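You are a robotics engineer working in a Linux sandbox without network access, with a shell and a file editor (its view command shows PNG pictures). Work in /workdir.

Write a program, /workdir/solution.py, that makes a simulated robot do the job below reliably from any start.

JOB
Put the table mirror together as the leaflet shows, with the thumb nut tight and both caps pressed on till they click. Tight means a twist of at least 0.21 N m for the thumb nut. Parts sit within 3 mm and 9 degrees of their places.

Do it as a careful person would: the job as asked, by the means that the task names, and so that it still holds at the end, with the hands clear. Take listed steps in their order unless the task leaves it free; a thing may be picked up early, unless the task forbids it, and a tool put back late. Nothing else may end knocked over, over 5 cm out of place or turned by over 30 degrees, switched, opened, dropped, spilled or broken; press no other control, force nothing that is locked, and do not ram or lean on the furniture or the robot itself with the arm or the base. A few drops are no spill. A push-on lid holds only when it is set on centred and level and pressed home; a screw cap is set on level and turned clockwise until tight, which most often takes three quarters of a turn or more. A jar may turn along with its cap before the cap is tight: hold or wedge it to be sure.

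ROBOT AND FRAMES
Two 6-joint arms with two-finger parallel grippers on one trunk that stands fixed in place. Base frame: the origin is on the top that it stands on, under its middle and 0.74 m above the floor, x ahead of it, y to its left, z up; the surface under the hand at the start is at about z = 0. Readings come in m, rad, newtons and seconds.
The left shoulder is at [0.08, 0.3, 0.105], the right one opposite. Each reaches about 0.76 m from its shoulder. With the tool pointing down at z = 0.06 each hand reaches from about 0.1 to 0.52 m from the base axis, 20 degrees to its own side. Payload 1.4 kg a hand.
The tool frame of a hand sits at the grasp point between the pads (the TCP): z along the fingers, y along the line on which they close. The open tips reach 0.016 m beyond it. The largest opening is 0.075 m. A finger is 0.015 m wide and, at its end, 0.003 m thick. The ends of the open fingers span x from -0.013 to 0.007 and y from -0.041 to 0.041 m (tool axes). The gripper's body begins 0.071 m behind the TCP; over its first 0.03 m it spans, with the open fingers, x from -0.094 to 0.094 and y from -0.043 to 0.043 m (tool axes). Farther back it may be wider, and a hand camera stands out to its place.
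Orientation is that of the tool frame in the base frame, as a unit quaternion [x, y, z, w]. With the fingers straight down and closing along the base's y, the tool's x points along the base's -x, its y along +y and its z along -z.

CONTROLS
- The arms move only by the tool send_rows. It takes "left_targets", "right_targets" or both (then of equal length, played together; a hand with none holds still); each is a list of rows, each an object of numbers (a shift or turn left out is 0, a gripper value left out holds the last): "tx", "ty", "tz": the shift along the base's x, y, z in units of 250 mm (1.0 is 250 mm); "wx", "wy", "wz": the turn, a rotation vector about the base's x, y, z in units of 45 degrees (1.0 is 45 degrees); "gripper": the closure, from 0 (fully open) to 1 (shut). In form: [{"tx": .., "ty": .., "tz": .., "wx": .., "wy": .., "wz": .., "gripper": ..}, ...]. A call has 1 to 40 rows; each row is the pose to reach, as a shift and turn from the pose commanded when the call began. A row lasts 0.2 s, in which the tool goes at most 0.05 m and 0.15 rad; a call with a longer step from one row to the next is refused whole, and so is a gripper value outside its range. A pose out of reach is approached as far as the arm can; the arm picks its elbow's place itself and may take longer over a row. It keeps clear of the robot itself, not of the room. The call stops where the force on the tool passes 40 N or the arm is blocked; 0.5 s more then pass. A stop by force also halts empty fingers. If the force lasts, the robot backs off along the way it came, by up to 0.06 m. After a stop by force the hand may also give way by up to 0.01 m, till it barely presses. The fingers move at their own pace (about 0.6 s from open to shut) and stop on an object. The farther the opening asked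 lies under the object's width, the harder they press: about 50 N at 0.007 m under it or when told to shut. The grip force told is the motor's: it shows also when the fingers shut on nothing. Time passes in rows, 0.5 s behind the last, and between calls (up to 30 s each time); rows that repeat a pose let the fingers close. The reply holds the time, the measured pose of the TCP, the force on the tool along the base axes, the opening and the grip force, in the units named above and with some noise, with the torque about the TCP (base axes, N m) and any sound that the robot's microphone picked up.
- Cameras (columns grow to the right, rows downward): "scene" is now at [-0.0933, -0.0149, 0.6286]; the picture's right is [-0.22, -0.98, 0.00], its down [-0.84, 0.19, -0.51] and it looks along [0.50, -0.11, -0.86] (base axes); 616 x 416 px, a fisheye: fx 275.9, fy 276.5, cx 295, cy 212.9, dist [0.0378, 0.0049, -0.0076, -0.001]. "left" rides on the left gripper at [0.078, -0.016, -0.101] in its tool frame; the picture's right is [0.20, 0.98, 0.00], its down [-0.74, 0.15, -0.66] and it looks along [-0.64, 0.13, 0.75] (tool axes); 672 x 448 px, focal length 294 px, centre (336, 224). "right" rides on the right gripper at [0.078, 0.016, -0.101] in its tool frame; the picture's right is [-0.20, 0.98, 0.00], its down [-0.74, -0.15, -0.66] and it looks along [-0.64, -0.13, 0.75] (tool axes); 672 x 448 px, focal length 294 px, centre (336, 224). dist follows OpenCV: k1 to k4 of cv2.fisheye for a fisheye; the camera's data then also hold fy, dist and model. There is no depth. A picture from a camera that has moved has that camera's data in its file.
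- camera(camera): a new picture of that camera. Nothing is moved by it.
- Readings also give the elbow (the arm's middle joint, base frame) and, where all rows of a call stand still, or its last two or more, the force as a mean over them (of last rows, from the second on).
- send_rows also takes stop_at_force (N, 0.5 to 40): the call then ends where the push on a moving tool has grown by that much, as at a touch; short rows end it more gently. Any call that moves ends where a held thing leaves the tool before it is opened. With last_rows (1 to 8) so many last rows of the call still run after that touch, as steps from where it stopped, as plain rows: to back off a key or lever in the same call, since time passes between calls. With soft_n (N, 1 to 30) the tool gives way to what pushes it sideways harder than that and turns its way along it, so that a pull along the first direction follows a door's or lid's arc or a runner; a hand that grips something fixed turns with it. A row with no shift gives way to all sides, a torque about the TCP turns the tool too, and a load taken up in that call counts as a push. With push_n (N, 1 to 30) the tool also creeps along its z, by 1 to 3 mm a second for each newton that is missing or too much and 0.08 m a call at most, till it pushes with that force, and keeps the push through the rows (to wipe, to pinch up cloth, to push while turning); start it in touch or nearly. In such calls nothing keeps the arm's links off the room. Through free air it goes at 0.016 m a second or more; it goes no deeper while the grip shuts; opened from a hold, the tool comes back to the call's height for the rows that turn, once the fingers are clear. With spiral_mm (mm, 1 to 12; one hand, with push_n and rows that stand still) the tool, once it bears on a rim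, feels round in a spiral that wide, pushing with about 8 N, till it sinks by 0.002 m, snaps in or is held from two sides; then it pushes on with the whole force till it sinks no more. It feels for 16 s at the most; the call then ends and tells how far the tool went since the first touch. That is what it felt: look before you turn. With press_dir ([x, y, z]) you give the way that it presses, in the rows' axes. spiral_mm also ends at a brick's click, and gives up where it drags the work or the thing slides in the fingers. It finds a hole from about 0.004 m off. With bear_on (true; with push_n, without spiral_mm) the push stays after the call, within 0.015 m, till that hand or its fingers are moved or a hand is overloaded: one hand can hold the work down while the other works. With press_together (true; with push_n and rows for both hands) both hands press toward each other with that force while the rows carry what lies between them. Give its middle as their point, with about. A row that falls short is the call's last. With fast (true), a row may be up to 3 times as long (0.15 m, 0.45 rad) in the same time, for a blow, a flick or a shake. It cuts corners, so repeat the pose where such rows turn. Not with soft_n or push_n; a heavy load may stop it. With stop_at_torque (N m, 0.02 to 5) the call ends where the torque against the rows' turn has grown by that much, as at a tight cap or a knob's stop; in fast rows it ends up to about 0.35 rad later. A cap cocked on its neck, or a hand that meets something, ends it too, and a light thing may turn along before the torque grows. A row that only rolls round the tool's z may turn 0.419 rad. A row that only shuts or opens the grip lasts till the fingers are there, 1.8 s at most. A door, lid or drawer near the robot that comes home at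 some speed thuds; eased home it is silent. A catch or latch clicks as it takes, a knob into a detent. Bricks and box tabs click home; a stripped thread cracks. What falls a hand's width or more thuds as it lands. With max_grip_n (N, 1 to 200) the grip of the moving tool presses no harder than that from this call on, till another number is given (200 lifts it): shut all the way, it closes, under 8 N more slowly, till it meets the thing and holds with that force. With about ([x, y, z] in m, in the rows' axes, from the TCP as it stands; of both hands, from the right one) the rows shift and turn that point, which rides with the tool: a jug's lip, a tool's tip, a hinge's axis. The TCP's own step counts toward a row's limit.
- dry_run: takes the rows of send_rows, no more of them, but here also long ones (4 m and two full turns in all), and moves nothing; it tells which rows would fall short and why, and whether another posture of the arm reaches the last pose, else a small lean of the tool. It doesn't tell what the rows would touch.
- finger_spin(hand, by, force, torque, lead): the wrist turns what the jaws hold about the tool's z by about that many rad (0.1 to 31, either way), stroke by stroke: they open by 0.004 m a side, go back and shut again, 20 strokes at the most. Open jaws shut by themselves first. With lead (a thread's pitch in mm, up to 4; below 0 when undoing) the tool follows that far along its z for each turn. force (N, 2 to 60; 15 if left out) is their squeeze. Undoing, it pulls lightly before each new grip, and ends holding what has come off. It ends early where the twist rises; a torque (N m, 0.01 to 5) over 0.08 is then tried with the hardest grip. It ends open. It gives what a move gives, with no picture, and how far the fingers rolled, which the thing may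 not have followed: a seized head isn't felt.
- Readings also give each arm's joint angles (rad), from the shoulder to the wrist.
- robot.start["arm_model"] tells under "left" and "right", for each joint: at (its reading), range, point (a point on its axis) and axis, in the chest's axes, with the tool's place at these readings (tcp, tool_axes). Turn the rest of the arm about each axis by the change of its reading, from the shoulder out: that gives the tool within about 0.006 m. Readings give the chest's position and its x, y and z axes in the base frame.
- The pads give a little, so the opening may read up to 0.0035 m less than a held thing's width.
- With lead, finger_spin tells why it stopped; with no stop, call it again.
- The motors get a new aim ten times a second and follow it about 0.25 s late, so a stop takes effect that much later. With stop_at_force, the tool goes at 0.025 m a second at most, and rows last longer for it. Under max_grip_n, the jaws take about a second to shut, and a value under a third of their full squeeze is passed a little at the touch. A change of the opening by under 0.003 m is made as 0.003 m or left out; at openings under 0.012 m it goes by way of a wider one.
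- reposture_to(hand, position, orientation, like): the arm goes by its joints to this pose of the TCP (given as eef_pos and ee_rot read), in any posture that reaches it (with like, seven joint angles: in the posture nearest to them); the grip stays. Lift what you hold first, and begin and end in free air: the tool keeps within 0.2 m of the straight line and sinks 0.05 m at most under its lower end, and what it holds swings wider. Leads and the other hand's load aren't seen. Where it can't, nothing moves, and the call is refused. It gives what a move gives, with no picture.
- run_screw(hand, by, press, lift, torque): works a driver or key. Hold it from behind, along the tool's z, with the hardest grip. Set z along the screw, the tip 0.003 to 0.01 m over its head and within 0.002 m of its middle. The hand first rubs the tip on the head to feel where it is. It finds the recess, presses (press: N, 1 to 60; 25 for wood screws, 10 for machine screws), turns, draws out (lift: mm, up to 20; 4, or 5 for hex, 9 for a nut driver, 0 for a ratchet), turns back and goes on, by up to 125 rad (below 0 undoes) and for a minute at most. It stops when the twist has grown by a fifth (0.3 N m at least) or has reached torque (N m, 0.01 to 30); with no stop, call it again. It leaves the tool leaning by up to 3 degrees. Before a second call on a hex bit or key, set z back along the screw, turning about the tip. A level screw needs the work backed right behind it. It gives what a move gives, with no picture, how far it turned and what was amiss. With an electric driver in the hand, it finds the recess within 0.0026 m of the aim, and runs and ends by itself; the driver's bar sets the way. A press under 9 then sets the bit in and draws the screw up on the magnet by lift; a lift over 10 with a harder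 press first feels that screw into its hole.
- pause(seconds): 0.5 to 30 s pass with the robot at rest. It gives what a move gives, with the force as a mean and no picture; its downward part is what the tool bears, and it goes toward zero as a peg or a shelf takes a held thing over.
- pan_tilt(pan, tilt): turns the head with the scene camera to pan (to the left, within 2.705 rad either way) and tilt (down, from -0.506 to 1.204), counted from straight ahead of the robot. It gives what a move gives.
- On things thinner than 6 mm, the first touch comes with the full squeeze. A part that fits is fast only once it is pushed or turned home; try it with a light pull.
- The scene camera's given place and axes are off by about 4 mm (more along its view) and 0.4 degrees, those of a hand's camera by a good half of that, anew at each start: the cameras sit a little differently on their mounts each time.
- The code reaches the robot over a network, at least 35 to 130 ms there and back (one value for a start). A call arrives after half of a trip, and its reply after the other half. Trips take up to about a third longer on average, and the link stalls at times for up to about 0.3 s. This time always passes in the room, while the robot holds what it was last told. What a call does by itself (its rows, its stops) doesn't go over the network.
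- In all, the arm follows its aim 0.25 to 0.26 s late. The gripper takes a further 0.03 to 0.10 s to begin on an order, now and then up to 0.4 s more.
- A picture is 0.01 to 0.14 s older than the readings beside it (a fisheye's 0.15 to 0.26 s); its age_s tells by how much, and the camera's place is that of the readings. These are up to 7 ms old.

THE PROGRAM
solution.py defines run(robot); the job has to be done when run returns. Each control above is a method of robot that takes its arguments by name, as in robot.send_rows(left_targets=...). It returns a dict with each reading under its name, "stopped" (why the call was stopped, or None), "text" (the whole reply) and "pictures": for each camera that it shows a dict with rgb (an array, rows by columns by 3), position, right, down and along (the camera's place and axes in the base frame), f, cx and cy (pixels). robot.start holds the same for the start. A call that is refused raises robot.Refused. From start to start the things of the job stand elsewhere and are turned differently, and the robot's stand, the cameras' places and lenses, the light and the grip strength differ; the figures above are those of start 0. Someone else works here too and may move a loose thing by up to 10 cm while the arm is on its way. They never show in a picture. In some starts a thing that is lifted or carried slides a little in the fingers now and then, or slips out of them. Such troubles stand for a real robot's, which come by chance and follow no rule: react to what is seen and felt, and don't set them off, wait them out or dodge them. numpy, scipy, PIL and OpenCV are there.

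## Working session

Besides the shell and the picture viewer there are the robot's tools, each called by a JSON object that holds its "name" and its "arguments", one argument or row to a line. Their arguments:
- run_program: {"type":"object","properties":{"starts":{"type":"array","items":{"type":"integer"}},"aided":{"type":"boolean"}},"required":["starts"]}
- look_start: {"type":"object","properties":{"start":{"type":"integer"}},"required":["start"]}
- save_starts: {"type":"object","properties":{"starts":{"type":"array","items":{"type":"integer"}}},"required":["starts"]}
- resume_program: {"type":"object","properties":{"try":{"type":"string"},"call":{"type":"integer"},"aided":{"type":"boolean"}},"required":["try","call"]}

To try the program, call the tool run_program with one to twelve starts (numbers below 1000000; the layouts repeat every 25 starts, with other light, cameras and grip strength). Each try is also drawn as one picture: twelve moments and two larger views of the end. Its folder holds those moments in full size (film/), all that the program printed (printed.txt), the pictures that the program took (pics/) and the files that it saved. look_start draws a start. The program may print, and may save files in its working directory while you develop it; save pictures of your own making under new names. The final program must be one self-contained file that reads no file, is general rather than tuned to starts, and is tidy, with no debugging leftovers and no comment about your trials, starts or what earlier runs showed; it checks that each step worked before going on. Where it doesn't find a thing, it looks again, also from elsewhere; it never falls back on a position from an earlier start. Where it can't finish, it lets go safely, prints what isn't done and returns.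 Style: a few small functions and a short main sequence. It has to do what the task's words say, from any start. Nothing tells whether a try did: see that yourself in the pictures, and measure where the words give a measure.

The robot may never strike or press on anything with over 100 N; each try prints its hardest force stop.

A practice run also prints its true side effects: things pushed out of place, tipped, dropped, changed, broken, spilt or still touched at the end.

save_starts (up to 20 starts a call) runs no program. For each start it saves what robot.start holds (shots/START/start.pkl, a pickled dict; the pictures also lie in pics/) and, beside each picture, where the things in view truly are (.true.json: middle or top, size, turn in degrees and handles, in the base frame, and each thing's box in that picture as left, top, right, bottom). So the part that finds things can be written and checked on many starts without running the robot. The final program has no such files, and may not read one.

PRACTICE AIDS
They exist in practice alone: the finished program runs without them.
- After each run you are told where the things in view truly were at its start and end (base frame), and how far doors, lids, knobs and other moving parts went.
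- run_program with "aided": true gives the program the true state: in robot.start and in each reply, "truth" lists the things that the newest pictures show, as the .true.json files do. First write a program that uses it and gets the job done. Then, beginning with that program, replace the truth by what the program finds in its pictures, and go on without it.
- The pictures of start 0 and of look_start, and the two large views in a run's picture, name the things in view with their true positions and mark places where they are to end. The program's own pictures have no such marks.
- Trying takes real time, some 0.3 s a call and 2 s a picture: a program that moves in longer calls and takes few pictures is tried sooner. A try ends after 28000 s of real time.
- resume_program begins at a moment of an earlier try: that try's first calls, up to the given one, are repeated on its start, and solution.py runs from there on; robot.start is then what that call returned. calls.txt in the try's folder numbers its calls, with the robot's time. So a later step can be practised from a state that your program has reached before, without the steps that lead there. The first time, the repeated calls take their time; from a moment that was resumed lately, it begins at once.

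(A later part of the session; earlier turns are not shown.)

```bash
cd /workdir && cat src/g_world.py
```

```text
# ---------------------------------------------------------------- the world

LOOSE = ("foot", "crossbar", "column", "cap 1", "cap 2", "nut")
FIXED = ("leaflet", "rack", "holder")
STORED = {"post 1": ("holder", frame([0.033, 0, 0.008])), "post 2": ("holder", frame([-0.033, 0, 0.008])),
          "mirror": ("rack", frame(Z * 0.08))}
WIDTH = {"foot": 10, "column": 25.5, "crossbar": 23, "nut": 29, "post": 16, "mirror": 12.6, "cap": 22.8}
IN_STAND, SEATED = spread([0.6, 0.4, 0.3], [1, 0.6, 0.7]), spread([0.5, 0.5, 1.2], [1.5, 1.5, 2.5])
ON_TABLE = spread([3, 3, 0.1], [0.1, 0.1, 3])
PADS = frame(Z * 8 * MM)
PARK = np.array([0, -0.6, 1.8, 1.33, np.pi / 2, 0])
ABSENT = 0.3  # a thing is gone if less than this share of it shows in its colour


class World:
    """The robot with all that it knows of the room."""

    def __init__(self, robot):
        self.robot, self.belief, self.rng = robot, Belief(), np.random.default_rng(0)
        self.arms = {side: Arm(robot.start, side, self.belief) for side in SIDES}
        self.missing, self.unsure, self.handled, self.done = set(LOOSE + FIXED), set(), set(), set()
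        self.places = [arm.start_tool[:3, 3] for arm in self.arms.values()] + [(-0.08, 0.44, 0), (-0.08, -0.44, 0)]
        self.tints, self.plays, self.clicked, self.setbacks = {}, {}, False, 0
        self.belief.define("head", frame(), spread(0, 0))
        self.belief.define("scene camera", frame(), spread([4, 4, 6], 0.5), "head")
        for name in FIXED + LOOSE:
            self.put(name, frame())
        for name, (stand, pose) in STORED.items():
            self.mount(name, stand, pose)

    def poses(self, *without):
        """Where all things are that have been found."""
        return {name: self.belief.pose(name) for name in (*FIXED, *LOOSE, *STORED)
                if name not in without and self.missing.isdisjoint(self.belief.lineage(name))}

    def offset(self, name, goal):
        return unframe(inv(goal) @ self.belief.pose(name))

    def holder(self):
        return next((arm for arm in self.arms.values() if arm.held), None)

    def partner(self, arm):
        return self.arms[SIDES[arm.side == "left"]]

    def put(self, name, pose, sigma=ON_TABLE):
        """Enters a thing as resting on the table."""
        self.belief.define(name, pose, spread(0, 0))
        self.belief.loosen(name, sigma, level(pose))

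    def mount(self, name, parent, pose):
        """Enters a thing as sitting on another, with some play."""
        self.plays[name] = IN_STAND if parent in FIXED else SEATED, pose
        self.belief.define(name, pose, self.plays[name][0], parent)

    def lose(self, name):
        self.put(name, self.belief.pose(name))
        self.missing.add(name)
        self.unsure.discard(name)
        if not any(name in self.belief.lineage(step)[1:] for step in self.done):
            self.done.discard(name)

    def unsettle(self, name, size):
        """Allows for a thing to have slid by about so many millimetres, in the ways that it can."""
        belief, parent, upright = self.belief, self.belief.parent[name], level(self.belief.pose(name))
        if parent in self.arms:
            belief.loosen(name, size * spread([0, 0, 1.5], 0), upright)
            belief.loosen(name, size * spread([0.25, 0.03, 0.25], [0.1, 0.5, 0.1]), inv(belief.value[name]) @ PADS)
        elif parent:
            belief.fade(name, 1 / (1 + size ** 2), *self.plays[name])
        else:
            belief.loosen(name, size * spread([1, 1, 0], [0, 0, 1.5]), upright)

    def jostle(self, size):
        """Allows for the foot to have been pushed, and for the posts on it to have shifted in their play."""
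        for name in {"foot", "post 1", "post 2"} & self.done:
            self.unsettle(name, size)

    # ------------------------------------------------------------ seeing

    def view(self, camera, picture=None):
        """Makes a picture ready for measuring, with all that may hide a thing in it."""
        picture = picture or self.robot.camera(camera=camera)["pictures"][camera]
        belief, view = self.belief, View(camera + " camera", picture)
        told = camera_pose(picture)
        if camera == "scene" and norm(unframe(inv(told) @ belief.value["head"])) > 2e-3:
            belief.define("head", told, spread(1, 0.15))
        self.arrange(view)
        if camera not in self.tints:
            table = np.mgrid[0.1:0.55:0.01, -0.35:0.35:0.01, 0:1].reshape(3, -1).T
            table = carry(inv(view.pose), table)
            self.tints[camera] = np.percentile(read(view.warmth, view.project(table[view.visible(table)])), 30)
        view.warmth -= self.tints[camera]
        return view

    def arrange(self, view, posture=None):
        """Tells a view where everything is; with a posture, as its own arm would see it from there."""
        own = self.arms.get(kind(view.camera))
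        view.pose = self.belief.pose(view.camera) if posture is None else own.tool_at(posture) @ own.mount
        back = inv(view.pose)
        view.things = {name: back @ pose for name, pose in {**self.poses(), "stand": frame()}.items()}
        view.balls = np.c_[carry(back, MAST[:, :3]), MAST[:, 3]]
        for side, arm in self.arms.items():
            angles = posture if arm is own and posture is not None else arm.angles()
            tool = view.things["palm " + side] = back @ arm.tool_at(angles)
            for k, flip in enumerate((np.eye(4), np.diag([1.0, -1, 1, 1]))):
                view.things[f"finger {side} {k}"] = tool @ flip @ frame(Y * arm.opening / 2)
            middles, radii = arm.balls(angles)
            view.balls = np.r_[view.balls, np.c_[carry(back, middles), radii][:14 if arm is own else None]]

    def measure(self, view, name):
        """Fits one thing. Gives whether it was found, or None where too little of it should show."""
        believed, doubt = self.belief.relate(view.camera, name)[0], self.belief.doubt(view.camera, name)
        swing = np.sqrt(doubt[5, 5])
        fits = [view.fit(name, believed, doubt, believed @ spin(k * swing))
                for k in ((0, -1, 1) if swing > 6 * DEG else (0,))]
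        fit = max(filter(None, fits), key=lambda fit: fit.share, default=None)
        if fit and fit.share > 0.62 + 3 / fit.count:
            self.belief.settle(view.camera, name, fit.pose, fit.information)
            self.arrange(view)
            return True
        return False if fit and fit.count > 25 else None

    def regain(self, view, base, names):
        """Roughly lays the things that ride on a frame onto the picture, all as one."""
        believed, doubt = self.belief.relate(view.camera, base)[0], self.belief.doubt(view.camera, base)
        pose, _, information = view.align({name: view.things[name] for name in names}, believed, doubt)
        if information is not None:
            self.belief.settle(view.camera, base, pose, information)
            self.arrange(view)

    def astray(self, camera):
        """About how far off a camera's sight lines may be, in radians."""
        return np.sqrt(np.diag(self.belief.doubt("scene camera", camera)) @ [16, 16, 4, 1, 1, 0.3])

    def measure_all(self, view):
        """Measures the things that are near enough, the most telling first. The fitted mirror swings too freely."""
        distance = {name: norm(view.things[name][:3, 3]) for name in self.poses("leaflet", *self.done & {"mirror"})}
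        standing = [name for name in distance if self.belief.parent[name] not in self.arms]
        if standing and self.astray(view.camera) > 0.025:
            self.regain(view, "scene camera", standing)
        names = [name for name in distance if distance[name] < max(0.4, 1.6 * view.pose[2, 3])]
        names.sort(key=lambda name: -len(shape_of(name).paint) / distance[name] ** 2)
        return {name: self.measure(view, name) for name in names}

    def seek(self, view, name):
        """Measures a thing that is not quite where it was believed to be."""
        belief = self.belief
        before = dict(belief.value), belief.cov.copy()
        for size in (3, 9, 20) if belief.parent[name] in self.arms else (3, 9):
            for other in set(belief.lineage(name)) & {*LOOSE, *STORED}:
                self.unsettle(other, size)
            if self.measure(view, name):
                return True
        belief.value, belief.cov = before
        return False

    def look(self, arm, *needed):
        """Measures with a hand's camera, and makes sure that the needed things are still there."""
        view = self.view(arm.side)
        seen = self.measure_all(view)
        for name in dict.fromkeys(needed):
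            found = seen.get(name) is False and self.seek(view, name) or seen.get(name)
            loose = found is False and name in (*LOOSE, *STORED) and self.belief.parent[name] is None
            if not found and name != arm.held and view.presence(name) < (0.85 if loose else ABSENT):
                self.unsure |= set(self.belief.lineage(name)) & {name, "foot"}
                raise Trouble(f"the {name} is not where it should be")

    # ------------------------------------------------------------ moving

    def take(self, reply):
        """Takes in the readings of a reply."""
        self.clicked |= bool(re.search(r"heard:.*(snap|click)", reply["text"]))
        for side, arm in self.arms.items():
            tool = arm.forward(np.array(reply[side + "_joint angles"])[arm.used])
            tool[:3, 3] = reply[side + "_eef_pos"]
            arm.moved(arm.inverse(tool))
            arm.opening = reply[side + "_grip_width"]
        return reply

    def command(self, arm, rows, **options):
        """Sends rows to one arm, and makes sure that it still has what it held."""
        reply = self.take(self.robot.send_rows(**{arm.side + "_targets": rows}, **options))
        if reply["stopped"] or "push_n" in options:
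            arm.heading, arm.pressed = np.zeros(6), np.zeros(6)
        if arm.held and arm.opening < 0.4 * WIDTH[kind(arm.held)] * MM:
            name, arm.held = arm.held, None
            self.lose(name)
            raise Trouble(f"the {name} has slipped out of the fingers")
        if reply["stopped"] and not options or "robot's body" in reply["text"]:
            arm.snags.append(arm.angles())
            raise Trouble(f"the {arm.side} arm was stopped")
        return reply

    def grip(self, arm, opening):
        self.command(arm, [{"gripper": closure(opening)}] * 3)

    def send(self, arm, aims, opening, options):
        """Sends rows through these poses, the first of which is the one now commanded."""
        poses = [aims[0]]
        for aim in aims[1:]:
            poses += list(line(poses[-1], aim, 0.045))
        poses += poses[-1:] * 2
        for first in range(0, len(poses) - 1, 40):
            origin, rows = poses[first], []
            for pose in poses[first + 1:first + 41]:
                row = np.r_[(pose - origin)[:3, 3] / 0.25, unframe(pose @ inv(origin))[3:] / (45 * DEG)]
                rows.append(dict(zip(("tx", "ty", "tz", "wx", "wy", "wz"), row.tolist())))
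            if opening is not None:
                rows[0]["gripper"] = closure(opening)
            reply = self.command(arm, rows, **options)
            if reply["stopped"]:
                break
        return reply

    def follow(self, arm, path, opening=None, press=False, **options):
        """Leads an arm through true joint angles, aiming ahead of each joint by its friction."""
        anchor = arm.angles() + arm.pressed
        path, headings = np.r_[[anchor], path], [arm.heading]
        for angles in path[1:]:
            turned = (abs(angles - anchor) > 5e-4) | ((angles - anchor) * headings[-1] > 0)
            headings.append(np.where(turned, np.sign(angles - anchor), headings[-1]))
            anchor = np.where(turned, angles, anchor)
        slack = self.belief.value[arm.side + " slack"]
        aims = path - arm.bend(path) + slack * (arm.slack - headings) + arm.friction(path) * headings
        reply = self.send(arm, arm.forward(np.clip(aims, *(arm.limits + [0.004, -0.004]).T)), opening, options)
        arm.slack = np.where(abs(np.diff(path, axis=0)).sum(0) > 0.02, headings[-1], arm.slack)
        if not reply["stopped"]:
            if not (press or arm.pressed.any()) and abs(path - path[0]).max() < 0.2:
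                overshoot = (arm.angles() - path[-1]) * headings[-1] * (headings[-1] * arm.heading < 0)
                arm.drag *= 1 - np.clip(0.2 * overshoot / arm.friction(path[-1]), -0.2, 0.2)
            arm.heading, arm.pressed = headings[-1], (path[-1] - arm.angles()) * press
        return reply

    def glide(self, arm, goal, pace=0.015, **options):
        """Moves the tool straight to a true pose."""
        path = arm.solve(line(arm.tool_at(arm.angles() + arm.pressed), goal, pace))
        if arm.room_to_move(path).min() < 0.01:
            raise Trouble(f"the {arm.side} arm is at the end of its reach")
        return self.follow(arm, path, **options)

    def rise(self, arm, height):
        """Lifts the tool straight up, or draws it back along itself where it can go no higher."""
        tool = self.belief.pose(arm.side)
        goals = frame(Z * height) @ tool, tool @ frame(-Z * height)
        self.glide(arm, goals[int(arm.room_to_move(arm.solve(goals[0])) < 0.02)])

    def travel(self, arm, goal, opening=None):
        """Takes an arm round all obstacles to these joint angles."""
        load = arm.held and carry(self.belief.value[arm.held], shape_of(arm.held).points[::12])
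        room, widths = Room(self, self.poses(arm.held)), list({arm.opening, opening or arm.opening})
        for margin in (14, 9, 5, 5, 5):
            stops = room.route(arm, goal, widths, load, margin * MM)
            if stops:
                break
            if margin == 5:
                self.rise(arm, 0.02)
        else:
            raise Trouble(f"no free way for the {arm.side} arm")
        path = []
        for a, b in zip(stops, stops[1:]):
            path += list(np.linspace(a, b, int(norm((b - a) * REACH) / 0.03) + 2)[1:]) + [b]
        if arm.held:
            self.unsettle(arm.held, 3)
        self.follow(arm, path, opening)

    def approach(self, arm, goal, opening=None):
        """The same, with the other arm out of the way."""
        self.park(self.partner(arm))
        self.travel(arm, goal, opening)

    def park(self, *arms):
        for arm in arms or self.arms.values():
            if norm(arm.angles() - PARK) > 0.1:
                if not arm.held and arm.opening < 0.032:
                    self.grip(arm, arm.opening + 0.02)
                self.travel(arm, PARK, None if arm.held else OPEN)
```

```bash
cd /workdir && cat src/h_plan.py
```

```text
# ---------------------------------------------------------------- planning

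def behind_leaflet(world, points):
    leaflet = world.belief.pose("leaflet")
    return ((points[..., :2] - leaflet[:2, 3]) @ leaflet[:2, 1] > 0.115) & ("leaflet" not in world.missing)


class Room:
    """Height map of what stands on the table, grown cell by cell so that balls can be looked up."""

    CELL, CORNER, SIZE = 2.5 * MM, np.array([-0.35, -0.8]), (540, 640)

    def __init__(self, world, poses):
        self.world = world
        heights = self.walls(world) * np.int16(1000)
        for name, pose in {**poses, "stand": frame()}.items():
            points = carry(pose, shape_of(name).points)
            np.maximum.at(heights, self.cells(points), (points[:, 2] / MM).astype(np.int16))
        maps, kernels = [heights], [cv2.getStructuringElement(k, (3, 3)) for k in (cv2.MORPH_CROSS, cv2.MORPH_RECT)]
        for k in range(28):
            maps.append(cv2.dilate(maps[-1], kernels[k % 2]))
        self.maps = np.array(maps)

    @classmethod
    def cells(cls, points):
        cells = np.clip(np.round((points[..., :2] - cls.CORNER) / cls.CELL), 0, np.array(cls.SIZE) - 1).astype(int)
        return cells[..., 0], cells[..., 1]

    @classmethod
    def walls(cls, world):
        """Bars the space behind the leaflet, and all that is not near a place where a thing has been."""
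        outside = np.ones(cls.SIZE, np.uint8)
        cv2.fillConvexPoly(outside, cv2.convexHull(np.int32(np.c_[cls.cells(np.array(world.places))[::-1]])), 0)
        grid = np.moveaxis(np.indices(cls.SIZE), 0, -1) * cls.CELL + cls.CORNER
        return (cv2.distanceTransform(outside, cv2.DIST_L2, 5) * cls.CELL > 0.15) | behind_leaflet(world, grid)

    def above(self, points, radii):
        """Height of balls over what is under or beside them."""
        growth = np.clip(np.ceil(radii / self.CELL - 0.01), 0, len(self.maps) - 1).astype(int)
        return points[..., 2] - self.maps[(growth, *self.cells(points))] * MM

    def free(self, arm, angles, margin, opening, load=None, other=None):
        """Which postures keep this margin to the room, and are clear of the robot itself."""
        margin = np.reshape(margin, (-1, 1))
        points = [(FINGER_POINTS + Y * width / 2) * [1, sign, 1] for width in np.ravel(opening) for sign in (-1, 1)]
        tools, (middles, radii) = arm.tool_at(angles), arm.balls(angles)
        points = carry(tools, np.vstack(points + ([] if load is None else [load])))
        free = (self.above(points, margin) > margin - 2 * MM).all(1)
        for wide, deep in ((0.6, 1), (0.85, 0.8), (1, 0.53)):
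            free &= (self.above(middles[:, 4:], wide * (radii[4:] + margin)) > deep * (radii[4:] + margin)).all(1)
        partner = self.world.partner(arm)
        fixed = np.r_[np.column_stack(partner.balls(partner.angles() if other is None else other)), MAST]
        points = np.hstack([carry(tools, SPREAD), points[:, ::12]])
        middles, radii = np.hstack([middles, points]), np.r_[radii, np.full(points.shape[1], 0.005)]
        gaps = cdist(middles.reshape(-1, 3), fixed[:, :3]) - fixed[:, 3]
        free &= (gaps.min(1).reshape(len(angles), -1) > radii + 0.012 + margin).all(1)
        own = norm(middles[:, 16:, None] - middles[:, None, :6], axis=-1).min(2) - radii[0] - radii[16:]
        return free & (own > 0.002).all(1) & (arm.room_to_move(angles) > 0.035)

    def route(self, arm, goal, opening, load, margin):
        """Joint waypoints from the arm's posture to the goal, or None. Trees grow from both ends till they meet."""
        ends, rng = np.array([arm.angles(), goal]), self.world.rng

        def advance(start, end):
            angles = np.linspace(start, end, int(norm((end - start) * REACH) / 0.008) + 2)
            away = cdist(angles * REACH, ends * REACH).min(1)
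            free = self.free(arm, angles, np.clip(0.2 * away, 2 * MM, margin), opening, load) | (away < 8 * MM)
            return angles[np.argmin(np.r_[free[1:], False])]

        def grow(tree, target):
            branch = tree[cdist([branch[-1] * REACH for branch in tree], [target * REACH]).argmin()]
            tree.append(branch + [advance(branch[-1], target)])
            return tree[-1]

        def shortened(stops):
            kept = [0]
            while kept[-1] < len(stops) - 1:
                kept.append(next((k for k in range(len(stops) - 1, kept[-1] + 1, -1)
                                  if np.allclose(advance(stops[kept[-1]], stops[k]), stops[k])), kept[-1] + 1))
            return [stops[k] for k in kept]

        trees, target = [[[end]] for end in ends], goal
        for k in range(200):
            near, far = trees[k % 2], trees[1 - k % 2]
            out = grow(near, target)
            back = grow(far, out[-1])
            if np.allclose(out[-1], back[-1]):
                return shortened((out + back[-2::-1])[::-1 if k % 2 else 1])
            target = far[rng.integers(len(far))][-1] + rng.normal(size=6) * rng.uniform(0.05, 0.3)
        return None


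def grasps(name, height, yaws, pitches, x=0, back=0):
    """Tool poses in a part's frame, by style and by the part's symmetry; x and height are the pads'."""
    return [turns(name) @ frame(np.array([x, 0, height]) * MM, Z * yaw * DEG) @ spin(np.pi - pitch * DEG, Y)
            @ frame(-Z * (8 + back) * MM) for yaw in yaws for pitch in pitches]


def askew(styles):
    """The same grasps with the pads at a slant, for tight corners. The part swings square as they close."""
    slanted = [(style, spin(yaw * DEG) @ style @ PADS @ spin(roll * DEG, X) @ inv(PADS))
               for style in styles for roll in (-18, -9, 0, 9, 18) for yaw in range(-24, 25, 8)]
    return [new for old, new in slanted if old[0, :, 1] @ new[0, :, 1] > np.cos(18.5 * DEG)]


# The grasps in which a part can be fitted, and those that only serve to bring it nearer or to right it.
FITTING = {
    "foot": grasps("foot", 50, range(0, 180, 20), (0, 20, 35)),
    "column": grasps("column", 33, [15], (0, 15, 30, 45)),
    "crossbar": grasps("crossbar", 9.5, [0], (0, 12, -15)) + grasps("crossbar", 11, [0], (24, 36, -30)),
    "nut": grasps("nut", 11, [15], [0]),
    "post": grasps("post", 42, [0, 90], (0, 15, 25, 35, 45, -20, -35)),
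    "mirror": grasps("mirror", 0, [0], (0, 15, 25, 35, 45, -20, -35), back=8)
    + grasps("mirror", 0, [0], (25, 40, 55, -30), back=35),
    "cap": grasps("cap", 12, [0], (15, 22, 30, -20, -32)) + grasps("cap", 13, [0], (38, 45)),
}
STEEP = [sign * pitch for pitch in (50, 70, 90, 140, 160, 180) for sign in (1, -1)]
MAKESHIFT = {
    "foot": [],
    "column": grasps("column", 30, [15], STEEP[:6], back=3) + askew(grasps("column", 33, [15], (45, -40))),
    "crossbar": grasps("crossbar", 18, range(0, 360, 90), (0, 20, 40), x=80) + grasps("crossbar", 18, [90], STEEP, 80, 3),
    "nut": grasps("nut", 11, [15], [20]) + grasps("nut", 6, [15], STEEP, back=3)
    + askew(grasps("nut", 12.5, [15], (30, 43, -30, -40))),
    "post": grasps("post", 48, [0, 90], STEEP[:6], back=3),
    "mirror": [],
    "cap": grasps("cap", 10, [0], STEEP, back=3) + askew(grasps("cap", 13, [0], (32, 45, -35))),
}
GRASPS = {name: np.array(FITTING[name] + MAKESHIFT[name]) for name in FITTING}
# How a part can rest on the table: tipped by so many degrees toward a direction; and how much further
# it may be tipped when it is let go.
RESTS = {"foot": ([(0, 0)], 0), "column": ([(0, 15), (90, 15)], 10), "crossbar": ([(0, 90), (90, 90), (180, 90)], 15),
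         "nut": ([(0, 15), (90, 15), (180, 15)], 15), "post": ([(0, 0), (90, 0), (90, 90)], 4), "mirror": ([], 0),
         "cap": ([(0, 0), (90, 0), (180, 0)], 15)}
# The steps in the leaflet's order: what the part sits on, its seat there (x, z), and its way into the seat.
SEATS = {"column": ("foot", 0, 16, 71), "crossbar": ("foot", 0, 66, 21), "nut": ("foot", 0, 75.7, 11.3),
         "post 1": ("crossbar", 80, 9.7, 22), "post 2": ("crossbar", -80, 9.7, 22), "mirror": ("crossbar", 0, 95.5, 22),
         "cap 1": ("post 1", 0, 94, 8), "cap 2": ("post 2", 0, 94, 8)}
STEPS = ("foot", *SEATS)
DEPTH = {"holder": 18, "rack": 12}
REST = {"nut": 7.7 * MM, "cap": 1 * MM}  # how far over its seat a part rests till it is turned or pressed
HOVER = 10 * MM
RELAY = 3  # the effort of setting a part down on the way and taking it anew
BLIND = 9  # the effort of working on a cap with the mirror between it and the camera


def seat_on_parent(step):
    """The x axes of the posts and caps point toward the mirror."""
    _, x, z, _ = SEATS[step]
    return frame(np.array([x, 0, z]) * MM, Z * np.pi * (x > 0))


def seat_on_foot(step):
    return frame() if step == "foot" else seat_on_foot(SEATS[step][0]) @ seat_on_parent(step)


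def seat(world, step):
    """Where a part belongs now. The mirror goes between the tops of the posts, however these lean."""
    if step == "mirror":
        a, b = ((world.belief.pose(post) @ frame(Z * 0.102))[:3, 3] for post in ("post 1", "post 2"))
        return frame((a + b) / 2 - Z * 0.0162, Z * np.arctan2(a[1] - b[1], a[0] - b[0]))
    return world.belief.pose(SEATS[step][0]) @ seat_on_parent(step)


def lift_for(world, name):
    """How far a part must rise to be clear of what it stands on or in."""
    parent = world.belief.parent[name]
    return (0 if parent is None else DEPTH.get(parent) or SEATS[name][3]) * MM + HOVER


def gape(name):
    """How far the fingers open beside a part."""
    return (WIDTH[kind(name)] + 20) * MM


def effort(arm, name, poses, holds, lift, room=None):
    """How awkward it is to hold a part at these poses and straight above; infinite where it can't be."""
    tools = poses @ holds
    costs, fine = np.full(tools.shape[:-2], np.inf), (tools[..., 2, 2] < -0.5) & (abs(tools[..., 2, 1]) < 0.4)
    if not fine.any():
        return costs
    tools = tools[fine]
    low, high = arm.solve(tools), arm.solve(frame(Z * lift) @ tools)
    leeway = np.minimum(arm.room_to_move(low), arm.room_to_move(high))
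    cost = np.where(leeway > 0.05, 0.08 / np.clip(leeway - 0.03, 0.01, 0.4), np.inf)
    cost += 1.5 * norm(tools[:, :2, 3] - arm.pivots[0, :2], axis=-1)
    cost += 1.5 * (1 + tools[:, 2, 2]) + 0.3 * (tools[:, 2, 0] > 0.1) + 2 * abs(tools[:, 2, 1])
    cost += sum(3 * np.exp(-(norm(low - snag, axis=-1) / 0.4) ** 2) for snag in arm.snags)
    for angles, margin, penalty in ((low, 0, np.inf), (high, 0, np.inf), (low, 3 * MM, 1)):
        live = np.isfinite(cost)
        if room and live.any():
            free = room.free(arm, angles[live], margin, (WIDTH[kind(name)] * MM, gape(name)), other=PARK)
            cost[live] += np.where(free, 0, penalty)
    costs[fine] = cost
    return costs + BLIND * (kind(name) == "cap") * (poses[..., 2, 3] > 0.1) * (holds[..., 0, 0] > 0.5)


def efforts(world, name, poses, lift, room=None, seating=False, thorough=False):
    """Effort of holding a part at these poses, by arm and style of grasp. A cap is seated across the mirror."""
    styles, count = GRASPS[kind(name)][:, ::1 + (seating and kind(name) == "cap")], len(FITTING[kind(name)])
    costs = np.full(poses.shape[:-2] + (2, len(styles)), np.inf)
    for group in (slice(count), slice(count, count if seating else None)):
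        if thorough or np.isinf(costs).all():
            costs[..., group] = np.stack([effort(arm, name, poses[..., None, None, :, :], styles[group], lift, room).min(-1)
                                          for arm in world.arms.values()], -2)
    costs[..., count:] += 1
    return costs + 2 * RELAY * np.maximum(0, np.arccos(np.clip(-styles[:, 0, 2, 2], -1, 1)) - 1)


def seat_efforts(world, step, seats, room=None):
    return efforts(world, step, seats, SEATS[step][3] * MM + HOVER, room, seating=True)


def pick_efforts(world, name, poses, thorough=False):
    """The same for taking a part from among things at these poses."""
    room = Room(world, {other: pose for other, pose in poses.items() if other != name})
    return efforts(world, name, poses[name], lift_for(world, name), room, thorough=thorough)


def least(costs):
    return costs.min((-1, -2))


def step_effort(step, picks, seats):
    """Effort of a whole step. Posts and mirror can't be set down on the way."""
    direct = least(picks + seats)
    return direct if step in STORED else np.minimum(direct, least(picks) + least(seats) + RELAY)


def spots(world, name, room, yaws, rest=np.eye(4)):
    """Places on a grid at which a part would rest on free table."""
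    places = np.mgrid[0.1:0.5:0.02, -0.36:0.37:0.02, 0:1].reshape(3, -1).T
    places = frame(places[:, None], np.outer(yaws, Z) * DEG).reshape(-1, 4, 4)
    points = carry(places @ rest, shape_of(name).hull) * [1, 1, 0]
    points = np.concatenate([points * share + places[:, None, :3, 3] * (1 - share) for share in (1, 0.6, 0.2)], 1)
    bases = [arm.pivots[0] * [1, 1, 0] for arm in world.arms.values()]
    apart = cdist(points.reshape(-1, 3), bases).reshape(len(places), -1).min(1) > 0.11
    return places[apart & (room.above(points, np.array(0.015)) >= 0).all(1)]


def site_effort(world, site, picks):
    """Effort of all steps with the foot at this site, taking the finished mirror apart in thought."""
    start = world.poses()
    poses, total = {**start, "foot": site, **{step: site @ seat_on_foot(step) for step in SEATS}}, 0
    room = Room(world, poses)
    if not all(room.free(arm, PARK[None], 15 * MM, OPEN, other=PARK) for arm in world.arms.values()):
        return np.inf
    for step in reversed(SEATS):
        if np.isfinite(total):
            poses[step] = start[step]
            seats = seat_efforts(world, step, site @ seat_on_foot(step), Room(world, poses))
            total += step_effort(step, pick_efforts(world, step, poses), seats)
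    if np.isfinite(total) and not np.allclose(site[:2, 3], start["foot"][:2, 3]):
        total += least(picks["foot"] + pick_efforts(world, "foot", poses))
    return total


def choose_site(world):
    """Where the foot should stand so that every step is within easy reach."""
    poses = world.poses()
    picks = {name: pick_efforts(world, name, world.poses(*STEPS[:k])) for k, name in enumerate(STEPS)}
    sites = np.r_[poses["foot"] @ turns("foot"), spots(world, "foot", Room(world, world.poses("foot")), range(0, 360, 15))]
    costs = np.r_[-1, -1, np.zeros(len(sites) - 2)]
    for step in sorted(SEATS, key=lambda step: step not in STORED):
        live = np.isfinite(costs)
        if live.any():
            costs[live] += step_effort(step, picks[step], seat_efforts(world, step, sites[live] @ seat_on_foot(step)))
    ranked = []
    while np.isfinite(costs.min()) and len(ranked) < 80 and np.isfinite([cost for cost, _ in ranked]).sum() < 6:
        k = costs.argmin()
        ranked.append((site_effort(world, sites[k], picks), k))
        costs[norm((sites - sites[k])[:, :2] @ [0.06, 0, 0, 1], axis=1) < 0.03] += 0.5
        costs[k] = np.inf
    if not ranked or np.isinf(min(ranked)[0]):
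        raise Trouble("no place on the table suits all steps")
    return sites[min(ranked)[1]]
```

```bash
cd /workdir && cat src/i_search.py src/k_main.py
```

```text
# ---------------------------------------------------------------- searching

# In the order of the search: the least score at which a thing counts as seen on the table.
SCORES = {"leaflet": 0.45, "foot": 0.7, "rack": 0.6, "holder": 0.7, "crossbar": 0.7, "mirror": 0.7, "post 1": 0.8,
          "post 2": 0.8, "column": 0.85, "cap 1": 0.68, "cap 2": 0.68, "nut": 0.8}
TABLE = np.mgrid[0:0.8:0.02, -0.56:0.57:0.02, 0.01:1].reshape(3, -1).T
NEAR = 0.36


def rests(world, name):
    """The ways in which a thing may lie on the table. Only one that has been handled can have fallen over."""
    return [resting(name, *way) for way in RESTS[kind(name)][0]] if name in world.handled else [frame()]


def extent(name, pose):
    return norm(shape_of(name).hull @ pose[:2, :3].T, axis=1).max()


def rate_places(world, view, name, rest, riders):
    """Rated places all over the table at which the picture looks like a thing with what rides on it."""
    shape, back = shape_of(name), inv(view.pose)
    step = max(4 * MM, 0.8 * shape.grain)
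    grid = np.mgrid[-0.1:0.82:step, -0.6:0.6:step, 0:1].reshape(3, -1).T
    seen = carry(back, grid)
    grid = grid[view.inside(view.project(seen)) & (seen[:, 2] > 0.03) & ~behind_leaflet(world, grid)
                & (norm(seen, axis=1) < 2.2 * view.pose[2, 3])]
    arc, found = 2 * np.pi / (shape.symmetry if abs(rest[2, 2]) > 0.9 else 2), []
    rate, others = view.rater(name), [(view.rater(other), pose) for other, pose in riders.items()]
    for turn in spin(np.arange(0, arc, 1.5 * step / extent(name, rest) if arc > 0.6 else arc)):
        places = grid[grid @ turn[:3, 1] > 0.2] if name == "leaflet" else grid
        shifts = places @ back[:3, :3].T
        ratings = rate(back @ turn @ rest, shifts)
        live = np.flatnonzero(ratings > 0.1)
        if others:
            ratings[live] += np.mean([other(back @ turn @ pose, shifts[live]) for other, pose in others], 0)
            ratings /= 2
        found += [(ratings[k], frame(places[k]) @ turn, rest) for k in live[np.argsort(-ratings[live])[:60]]]
    return found


def try_pose(view, name, pose, riders):
    """Fits a thing that is thought to rest on the table near a pose."""
    things, seen, grain = view.things, inv(view.pose) @ pose, shape_of(name).grain
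    sigma = grain * np.array([1, 1, 0.01, 0.1, 0.1, min(1 / extent(name, pose), 40)])
    view.things = {**things, **{other: seen @ place for other, place in riders.items()}}
    fit = view.fit(name, seen, covariance(sigma, level(pose)), seen)
    view.things = things
    return fit or Fit(seen, None, 0.4, 0, -np.inf)


def best_guess(world, view, name, decoys):
    """The score and pose of what is most like a thing in a picture, by colour, size and edges."""
    riders = {other: world.belief.relate(name, other)[0] for other in SEATS if name in world.belief.lineage(other)[1:]}
    found = [place for rest in rests(world, name) for place in rate_places(world, view, name, rest, riders)]
    guesses = [(0, None)]
    while found and len(guesses) < 6:
        rating, place, rest = max(found, key=lambda option: option[0])
        found = [option for option in found if norm((option[1] - place)[:3, 3]) > 3 * shape_of(name).grain]
        fit = try_pose(view, name, place @ rest, riders)
        guesses.append(((rating + fit.share / 2) * 0.7 ** failures(decoys, name, place), view.pose @ fit.pose))
    return max(guesses, key=lambda guess: guess[0])


def likeliest_rest(world, view, name):
    """Of the ways in which a thing may lie where it is believed to be, the pose whose edges fit best."""
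    ways, pose = rests(world, name), world.belief.pose(name)
    places = pose @ inv(max(ways, key=lambda way: way[2, :3] @ pose[2, :3])) @ spin(np.arange(4) * np.pi / 2)
    fits = [try_pose(view, name, place @ way, {}) for place in places for way in ways]
    return view.pose @ max(fits, key=lambda fit: fit.evidence).pose


def failures(decoys, name, pose):
    """How often such a thing was thought to be at this place and was not."""
    return sum(other == kind(name) and norm((place - pose)[:2, 3]) < 0.03 for other, place in decoys)


def dropped_in(world, view, name, decoys):
    """Enters a lost part as sitting in its stand or on its seat, if the picture does not speak against that."""
    homes = [STORED[name]] if name in STORED else []
    if name in SEATS and world.done.issuperset(STEPS[:STEPS.index(name)]):
        parent = SEATS[name][0]
        homes.append((parent, inv(world.belief.pose(parent)) @ frame(Z * REST.get(kind(name), 0)) @ seat(world, name)))
    for parent, pose in homes:
        if parent in view.things and not failures(decoys, name, world.belief.pose(parent) @ pose):
            view.things[name] = view.things[parent] @ pose
            if view.presence(name) > 0.5:
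                world.mount(name, parent, pose)
                return True
            del view.things[name]
    return False


def enter(world, view, name, pose):
    """Enters a thing as seen on the table at this pose."""
    pose = turned_like(pose, world.belief.pose(name), name) if pose[2, 2] > 0.9 else pose
    world.put(name, pose, spread([30, 30, 0.1], [0.1, 0.1, 15]))
    world.belief.insist(view.camera, name, inv(view.pose) @ pose,
                        spread([4, 4, 99], [99, 99, min(0.25 / extent(name, pose), 15)]), level(pose))


def discover(world, view, name, decoys):
    """Enters a missing thing if the picture shows it. It stays in doubt till it has been seen from near."""
    if not (name in world.handled and dropped_in(world, view, name, decoys)):
        score, pose = best_guess(world, view, name, decoys)
        if score < SCORES[name]:
            return
        enter(world, view, name, pose)
        world.places.append(pose[:3, 3])
    world.missing.remove(name)
    world.arrange(view)
    if name != "leaflet":
        world.measure(view, name)
        world.unsure.add(name)


def confirmed(world, view, name, found):
    """Whether a look from near bears out a thing that is in doubt."""
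    if world.belief.parent[name] is not None:
        return found or world.seek(view, name) or name in world.done and view.presence(name) > ABSENT
    if len(rests(world, name)) > 1:
        enter(world, view, name, likeliest_rest(world, view, name))
        found = world.measure(view, name)
    return found or world.seek(view, name)


def is_near(view, name):
    return norm(view.things[name][:3, 3]) < NEAR


def inspect(world, view, decoys):
    """Checks the known things against a picture. Only a look from near settles whether one is there."""
    for name, found in world.measure_all(view).items():
        on_table = world.belief.parent[name] is None
        if name not in view.things or found is None:
            continue
        if name not in world.unsure or not is_near(view, name):
            if not found and on_table and name in LOOSE and view.presence(name) < 2 * ABSENT:
                world.unsure.add(name)
        elif confirmed(world, view, name, found):
            world.unsure.remove(name)
        else:
            decoys.append((kind(name), world.belief.pose(name)))
            world.lose(name)
        world.arrange(view)
    for name in SCORES:
        if name in world.missing:
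            discover(world, view, name, decoys)


def clearness(view, points):
    """How well a view would show small things at these points, from 0 to 1."""
    points = carry(inv(view.pose), points)
    shows = view.visible(points) & (abs(view.project(points) - view.centre) < 0.87 * view.centre).all(1)
    return shows * np.interp(norm(points, axis=1), [0.3, NEAR, 0.6], [1, 0.6, 0.1])


def vantage(world, points, weights):
    """The free arm and the posture from which its camera sees the most of these weighted points."""
    room, rng, options = Room(world, world.poses()), world.rng, []
    lowest = 0.2 if world.missing & {"foot", *FIXED} else 0.14
    for side, arm in world.arms.items():
        aims = points[rng.choice(len(points), 2000, p=weights / weights.sum())] - arm.pivots[0]
        angles = rng.uniform([-0.4, -0.8, 0.4, -0.5, 1.1, -1.6], [0.4, 1, 2.4, 0.3, 2.04, 1.6], (2000, 6))
        angles[:, 0] += np.arctan2(aims[:, 1], aims[:, 0])
        angles[:, 3] += np.pi - angles[:, 1] - angles[:, 2]
        angles = angles[abs(arm.tool_at(angles)[:, 2, 3] - lowest - 0.05) < 0.05]
        view = View(side + " camera", world.robot.start["pictures"][side])
        for posture in angles[room.free(arm, angles, 0.03, OPEN, other=PARK)][:0 if arm.held else 80]:
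            world.arrange(view, posture)
            options.append((clearness(view, points) ** 2 @ weights, side, posture))
    if not options:
        raise Trouble("no hand can get to where it could look")
    _, side, posture = max(options, key=lambda option: option[0])
    return world.arms[side], posture


def worth_seeing(world, unseen):
    """Points to look at and their weights: round the things in doubt, and where a missing one may be."""
    points = []
    for name in sorted(world.unsure):
        pose = world.belief.pose(name)
        middle = carry(pose, shape_of(name).hull).mean(0)
        points.append(middle + ring(0.7 * extent(name, pose) + 0.012, 0.008, 8))
    weights = [np.full(8, 1 / 8)] * len(points)
    if world.missing:
        for name in world.missing & world.handled:
            unseen = unseen / (0.15 + norm(TABLE[:, :2] - world.belief.pose(name)[:2, 3], axis=1)) ** 2
        points, weights = points + [TABLE], weights + [2 * unseen / unseen.sum()]
    return np.vstack(points), np.concatenate(weights)


def search(world):
    """Looks from ever new places till every thing is found and none is in doubt."""
    reach = cdist(TABLE, [arm.pivots[1] for arm in world.arms.values()]).min(1)
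    unseen, decoys, cameras = np.interp(reach, [0.5, 0.7], [1, 0.02]), [], ["scene"]
    if world.missing:
        world.park()
        cameras += SIDES
    for _ in range(12):
        for camera in cameras:
            view = world.view(camera)
            inspect(world, view, decoys)
            unseen *= 1 - 0.9 * (view.visible(carry(inv(view.pose), TABLE)) if camera == "scene" else clearness(view, TABLE))
        if not world.missing and not world.unsure:
            return
        unseen *= (Room(world, world.poses()).above(TABLE, np.array(0.005)) > 0) + 0.02 * ~behind_leaflet(world, TABLE)
        arm, posture = vantage(world, *worth_seeing(world, unseen))
        world.approach(arm, posture, OPEN)
        cameras = [arm.side] + ["scene"] * bool(world.missing)
    world.unsure &= world.handled - world.done
    if world.missing or world.unsure:
        world.setbacks += 1
        raise Trouble("not found: " + ", ".join(sorted(world.missing | world.unsure)))


def wake_up(world):
    """Clears the view, and learns how much the joints drag and where the hands' cameras sit."""
    world.take(world.robot.pan_tilt(pan=0, tilt=1.05))
    for side, arm in world.arms.items():
        world.follow(arm, np.linspace(arm.solve(frame(Z * 0.025) @ world.belief.pose(side)), PARK, 8))
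        for sign in (1, -1, 1, -1, 1, 0):
            world.follow(arm, [PARK + 0.025 * sign])
        view = world.view(side)
        view.things = {}
        world.measure(view, "hand " + side)


# ---------------------------------------------------------------- the job

def put_away(world):
    """Puts a held part back in its stand or on the table."""
    arm = world.holder()
    if arm and arm.held in STORED:
        stand, pose = STORED[arm.held]
        insert(world, arm, stand, lambda: world.belief.pose(stand) @ pose, DEPTH[stand] * MM)
    elif arm:
        set_down(world, arm, *halfway(world, arm))


def place_foot(world):
    """Stands the foot where all the work can be reached."""
    put_away(world)
    site, poses = choose_site(world), world.poses()
    if np.allclose(site[:2, 3], poses["foot"][:2, 3]):
        world.put("foot", site)
    else:
        costs = pick_efforts(world, "foot", poses) + pick_efforts(world, "foot", {**poses, "foot": site})
        set_down(world, pick(world, "foot", costs), site, site)


def fit_part(world, step):
    """Puts a part on its seat, and fastens it if it is the nut or a cap."""
    if world.holder() and world.holder().held != step:
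        put_away(world)
    if world.belief.parent[step] != SEATS[step][0]:
        insert(world, fetch(world, step), SEATS[step][0], lambda: seat(world, step), SEATS[step][3] * MM)
    if step == "nut":
        tighten(world)
    if kind(step) == "cap" and not world.clicked:
        press_home(world, step)


def assemble(world):
    """Does the leaflet's steps in turn, looking round before each and trying again after a setback."""
    for _ in range(40):
        left = [step for step in STEPS if step not in world.done]
        if not left or world.setbacks > 5:
            return
        try:
            search(world)
            step = next(step for step in STEPS if step not in world.done)
            place_foot(world) if step == "foot" else fit_part(world, step)
            world.done.add(step)
            world.setbacks, world.clicked = 0, False
            print(f"done: {step}")
        except (Trouble, world.robot.Refused) as trouble:
            world.setbacks += 1
            print(f"setback: {trouble}")


def run(robot):
    world = World(robot)
    for stage in (wake_up, assemble, put_away, World.park):
        try:
            stage(world)
        except (Trouble, robot.Refused) as trouble:
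            print(f"setback: {trouble}")
    left = [step for step in STEPS if step not in world.done]
    print("not done: " + ", ".join(left) if left else "the mirror is assembled")
```

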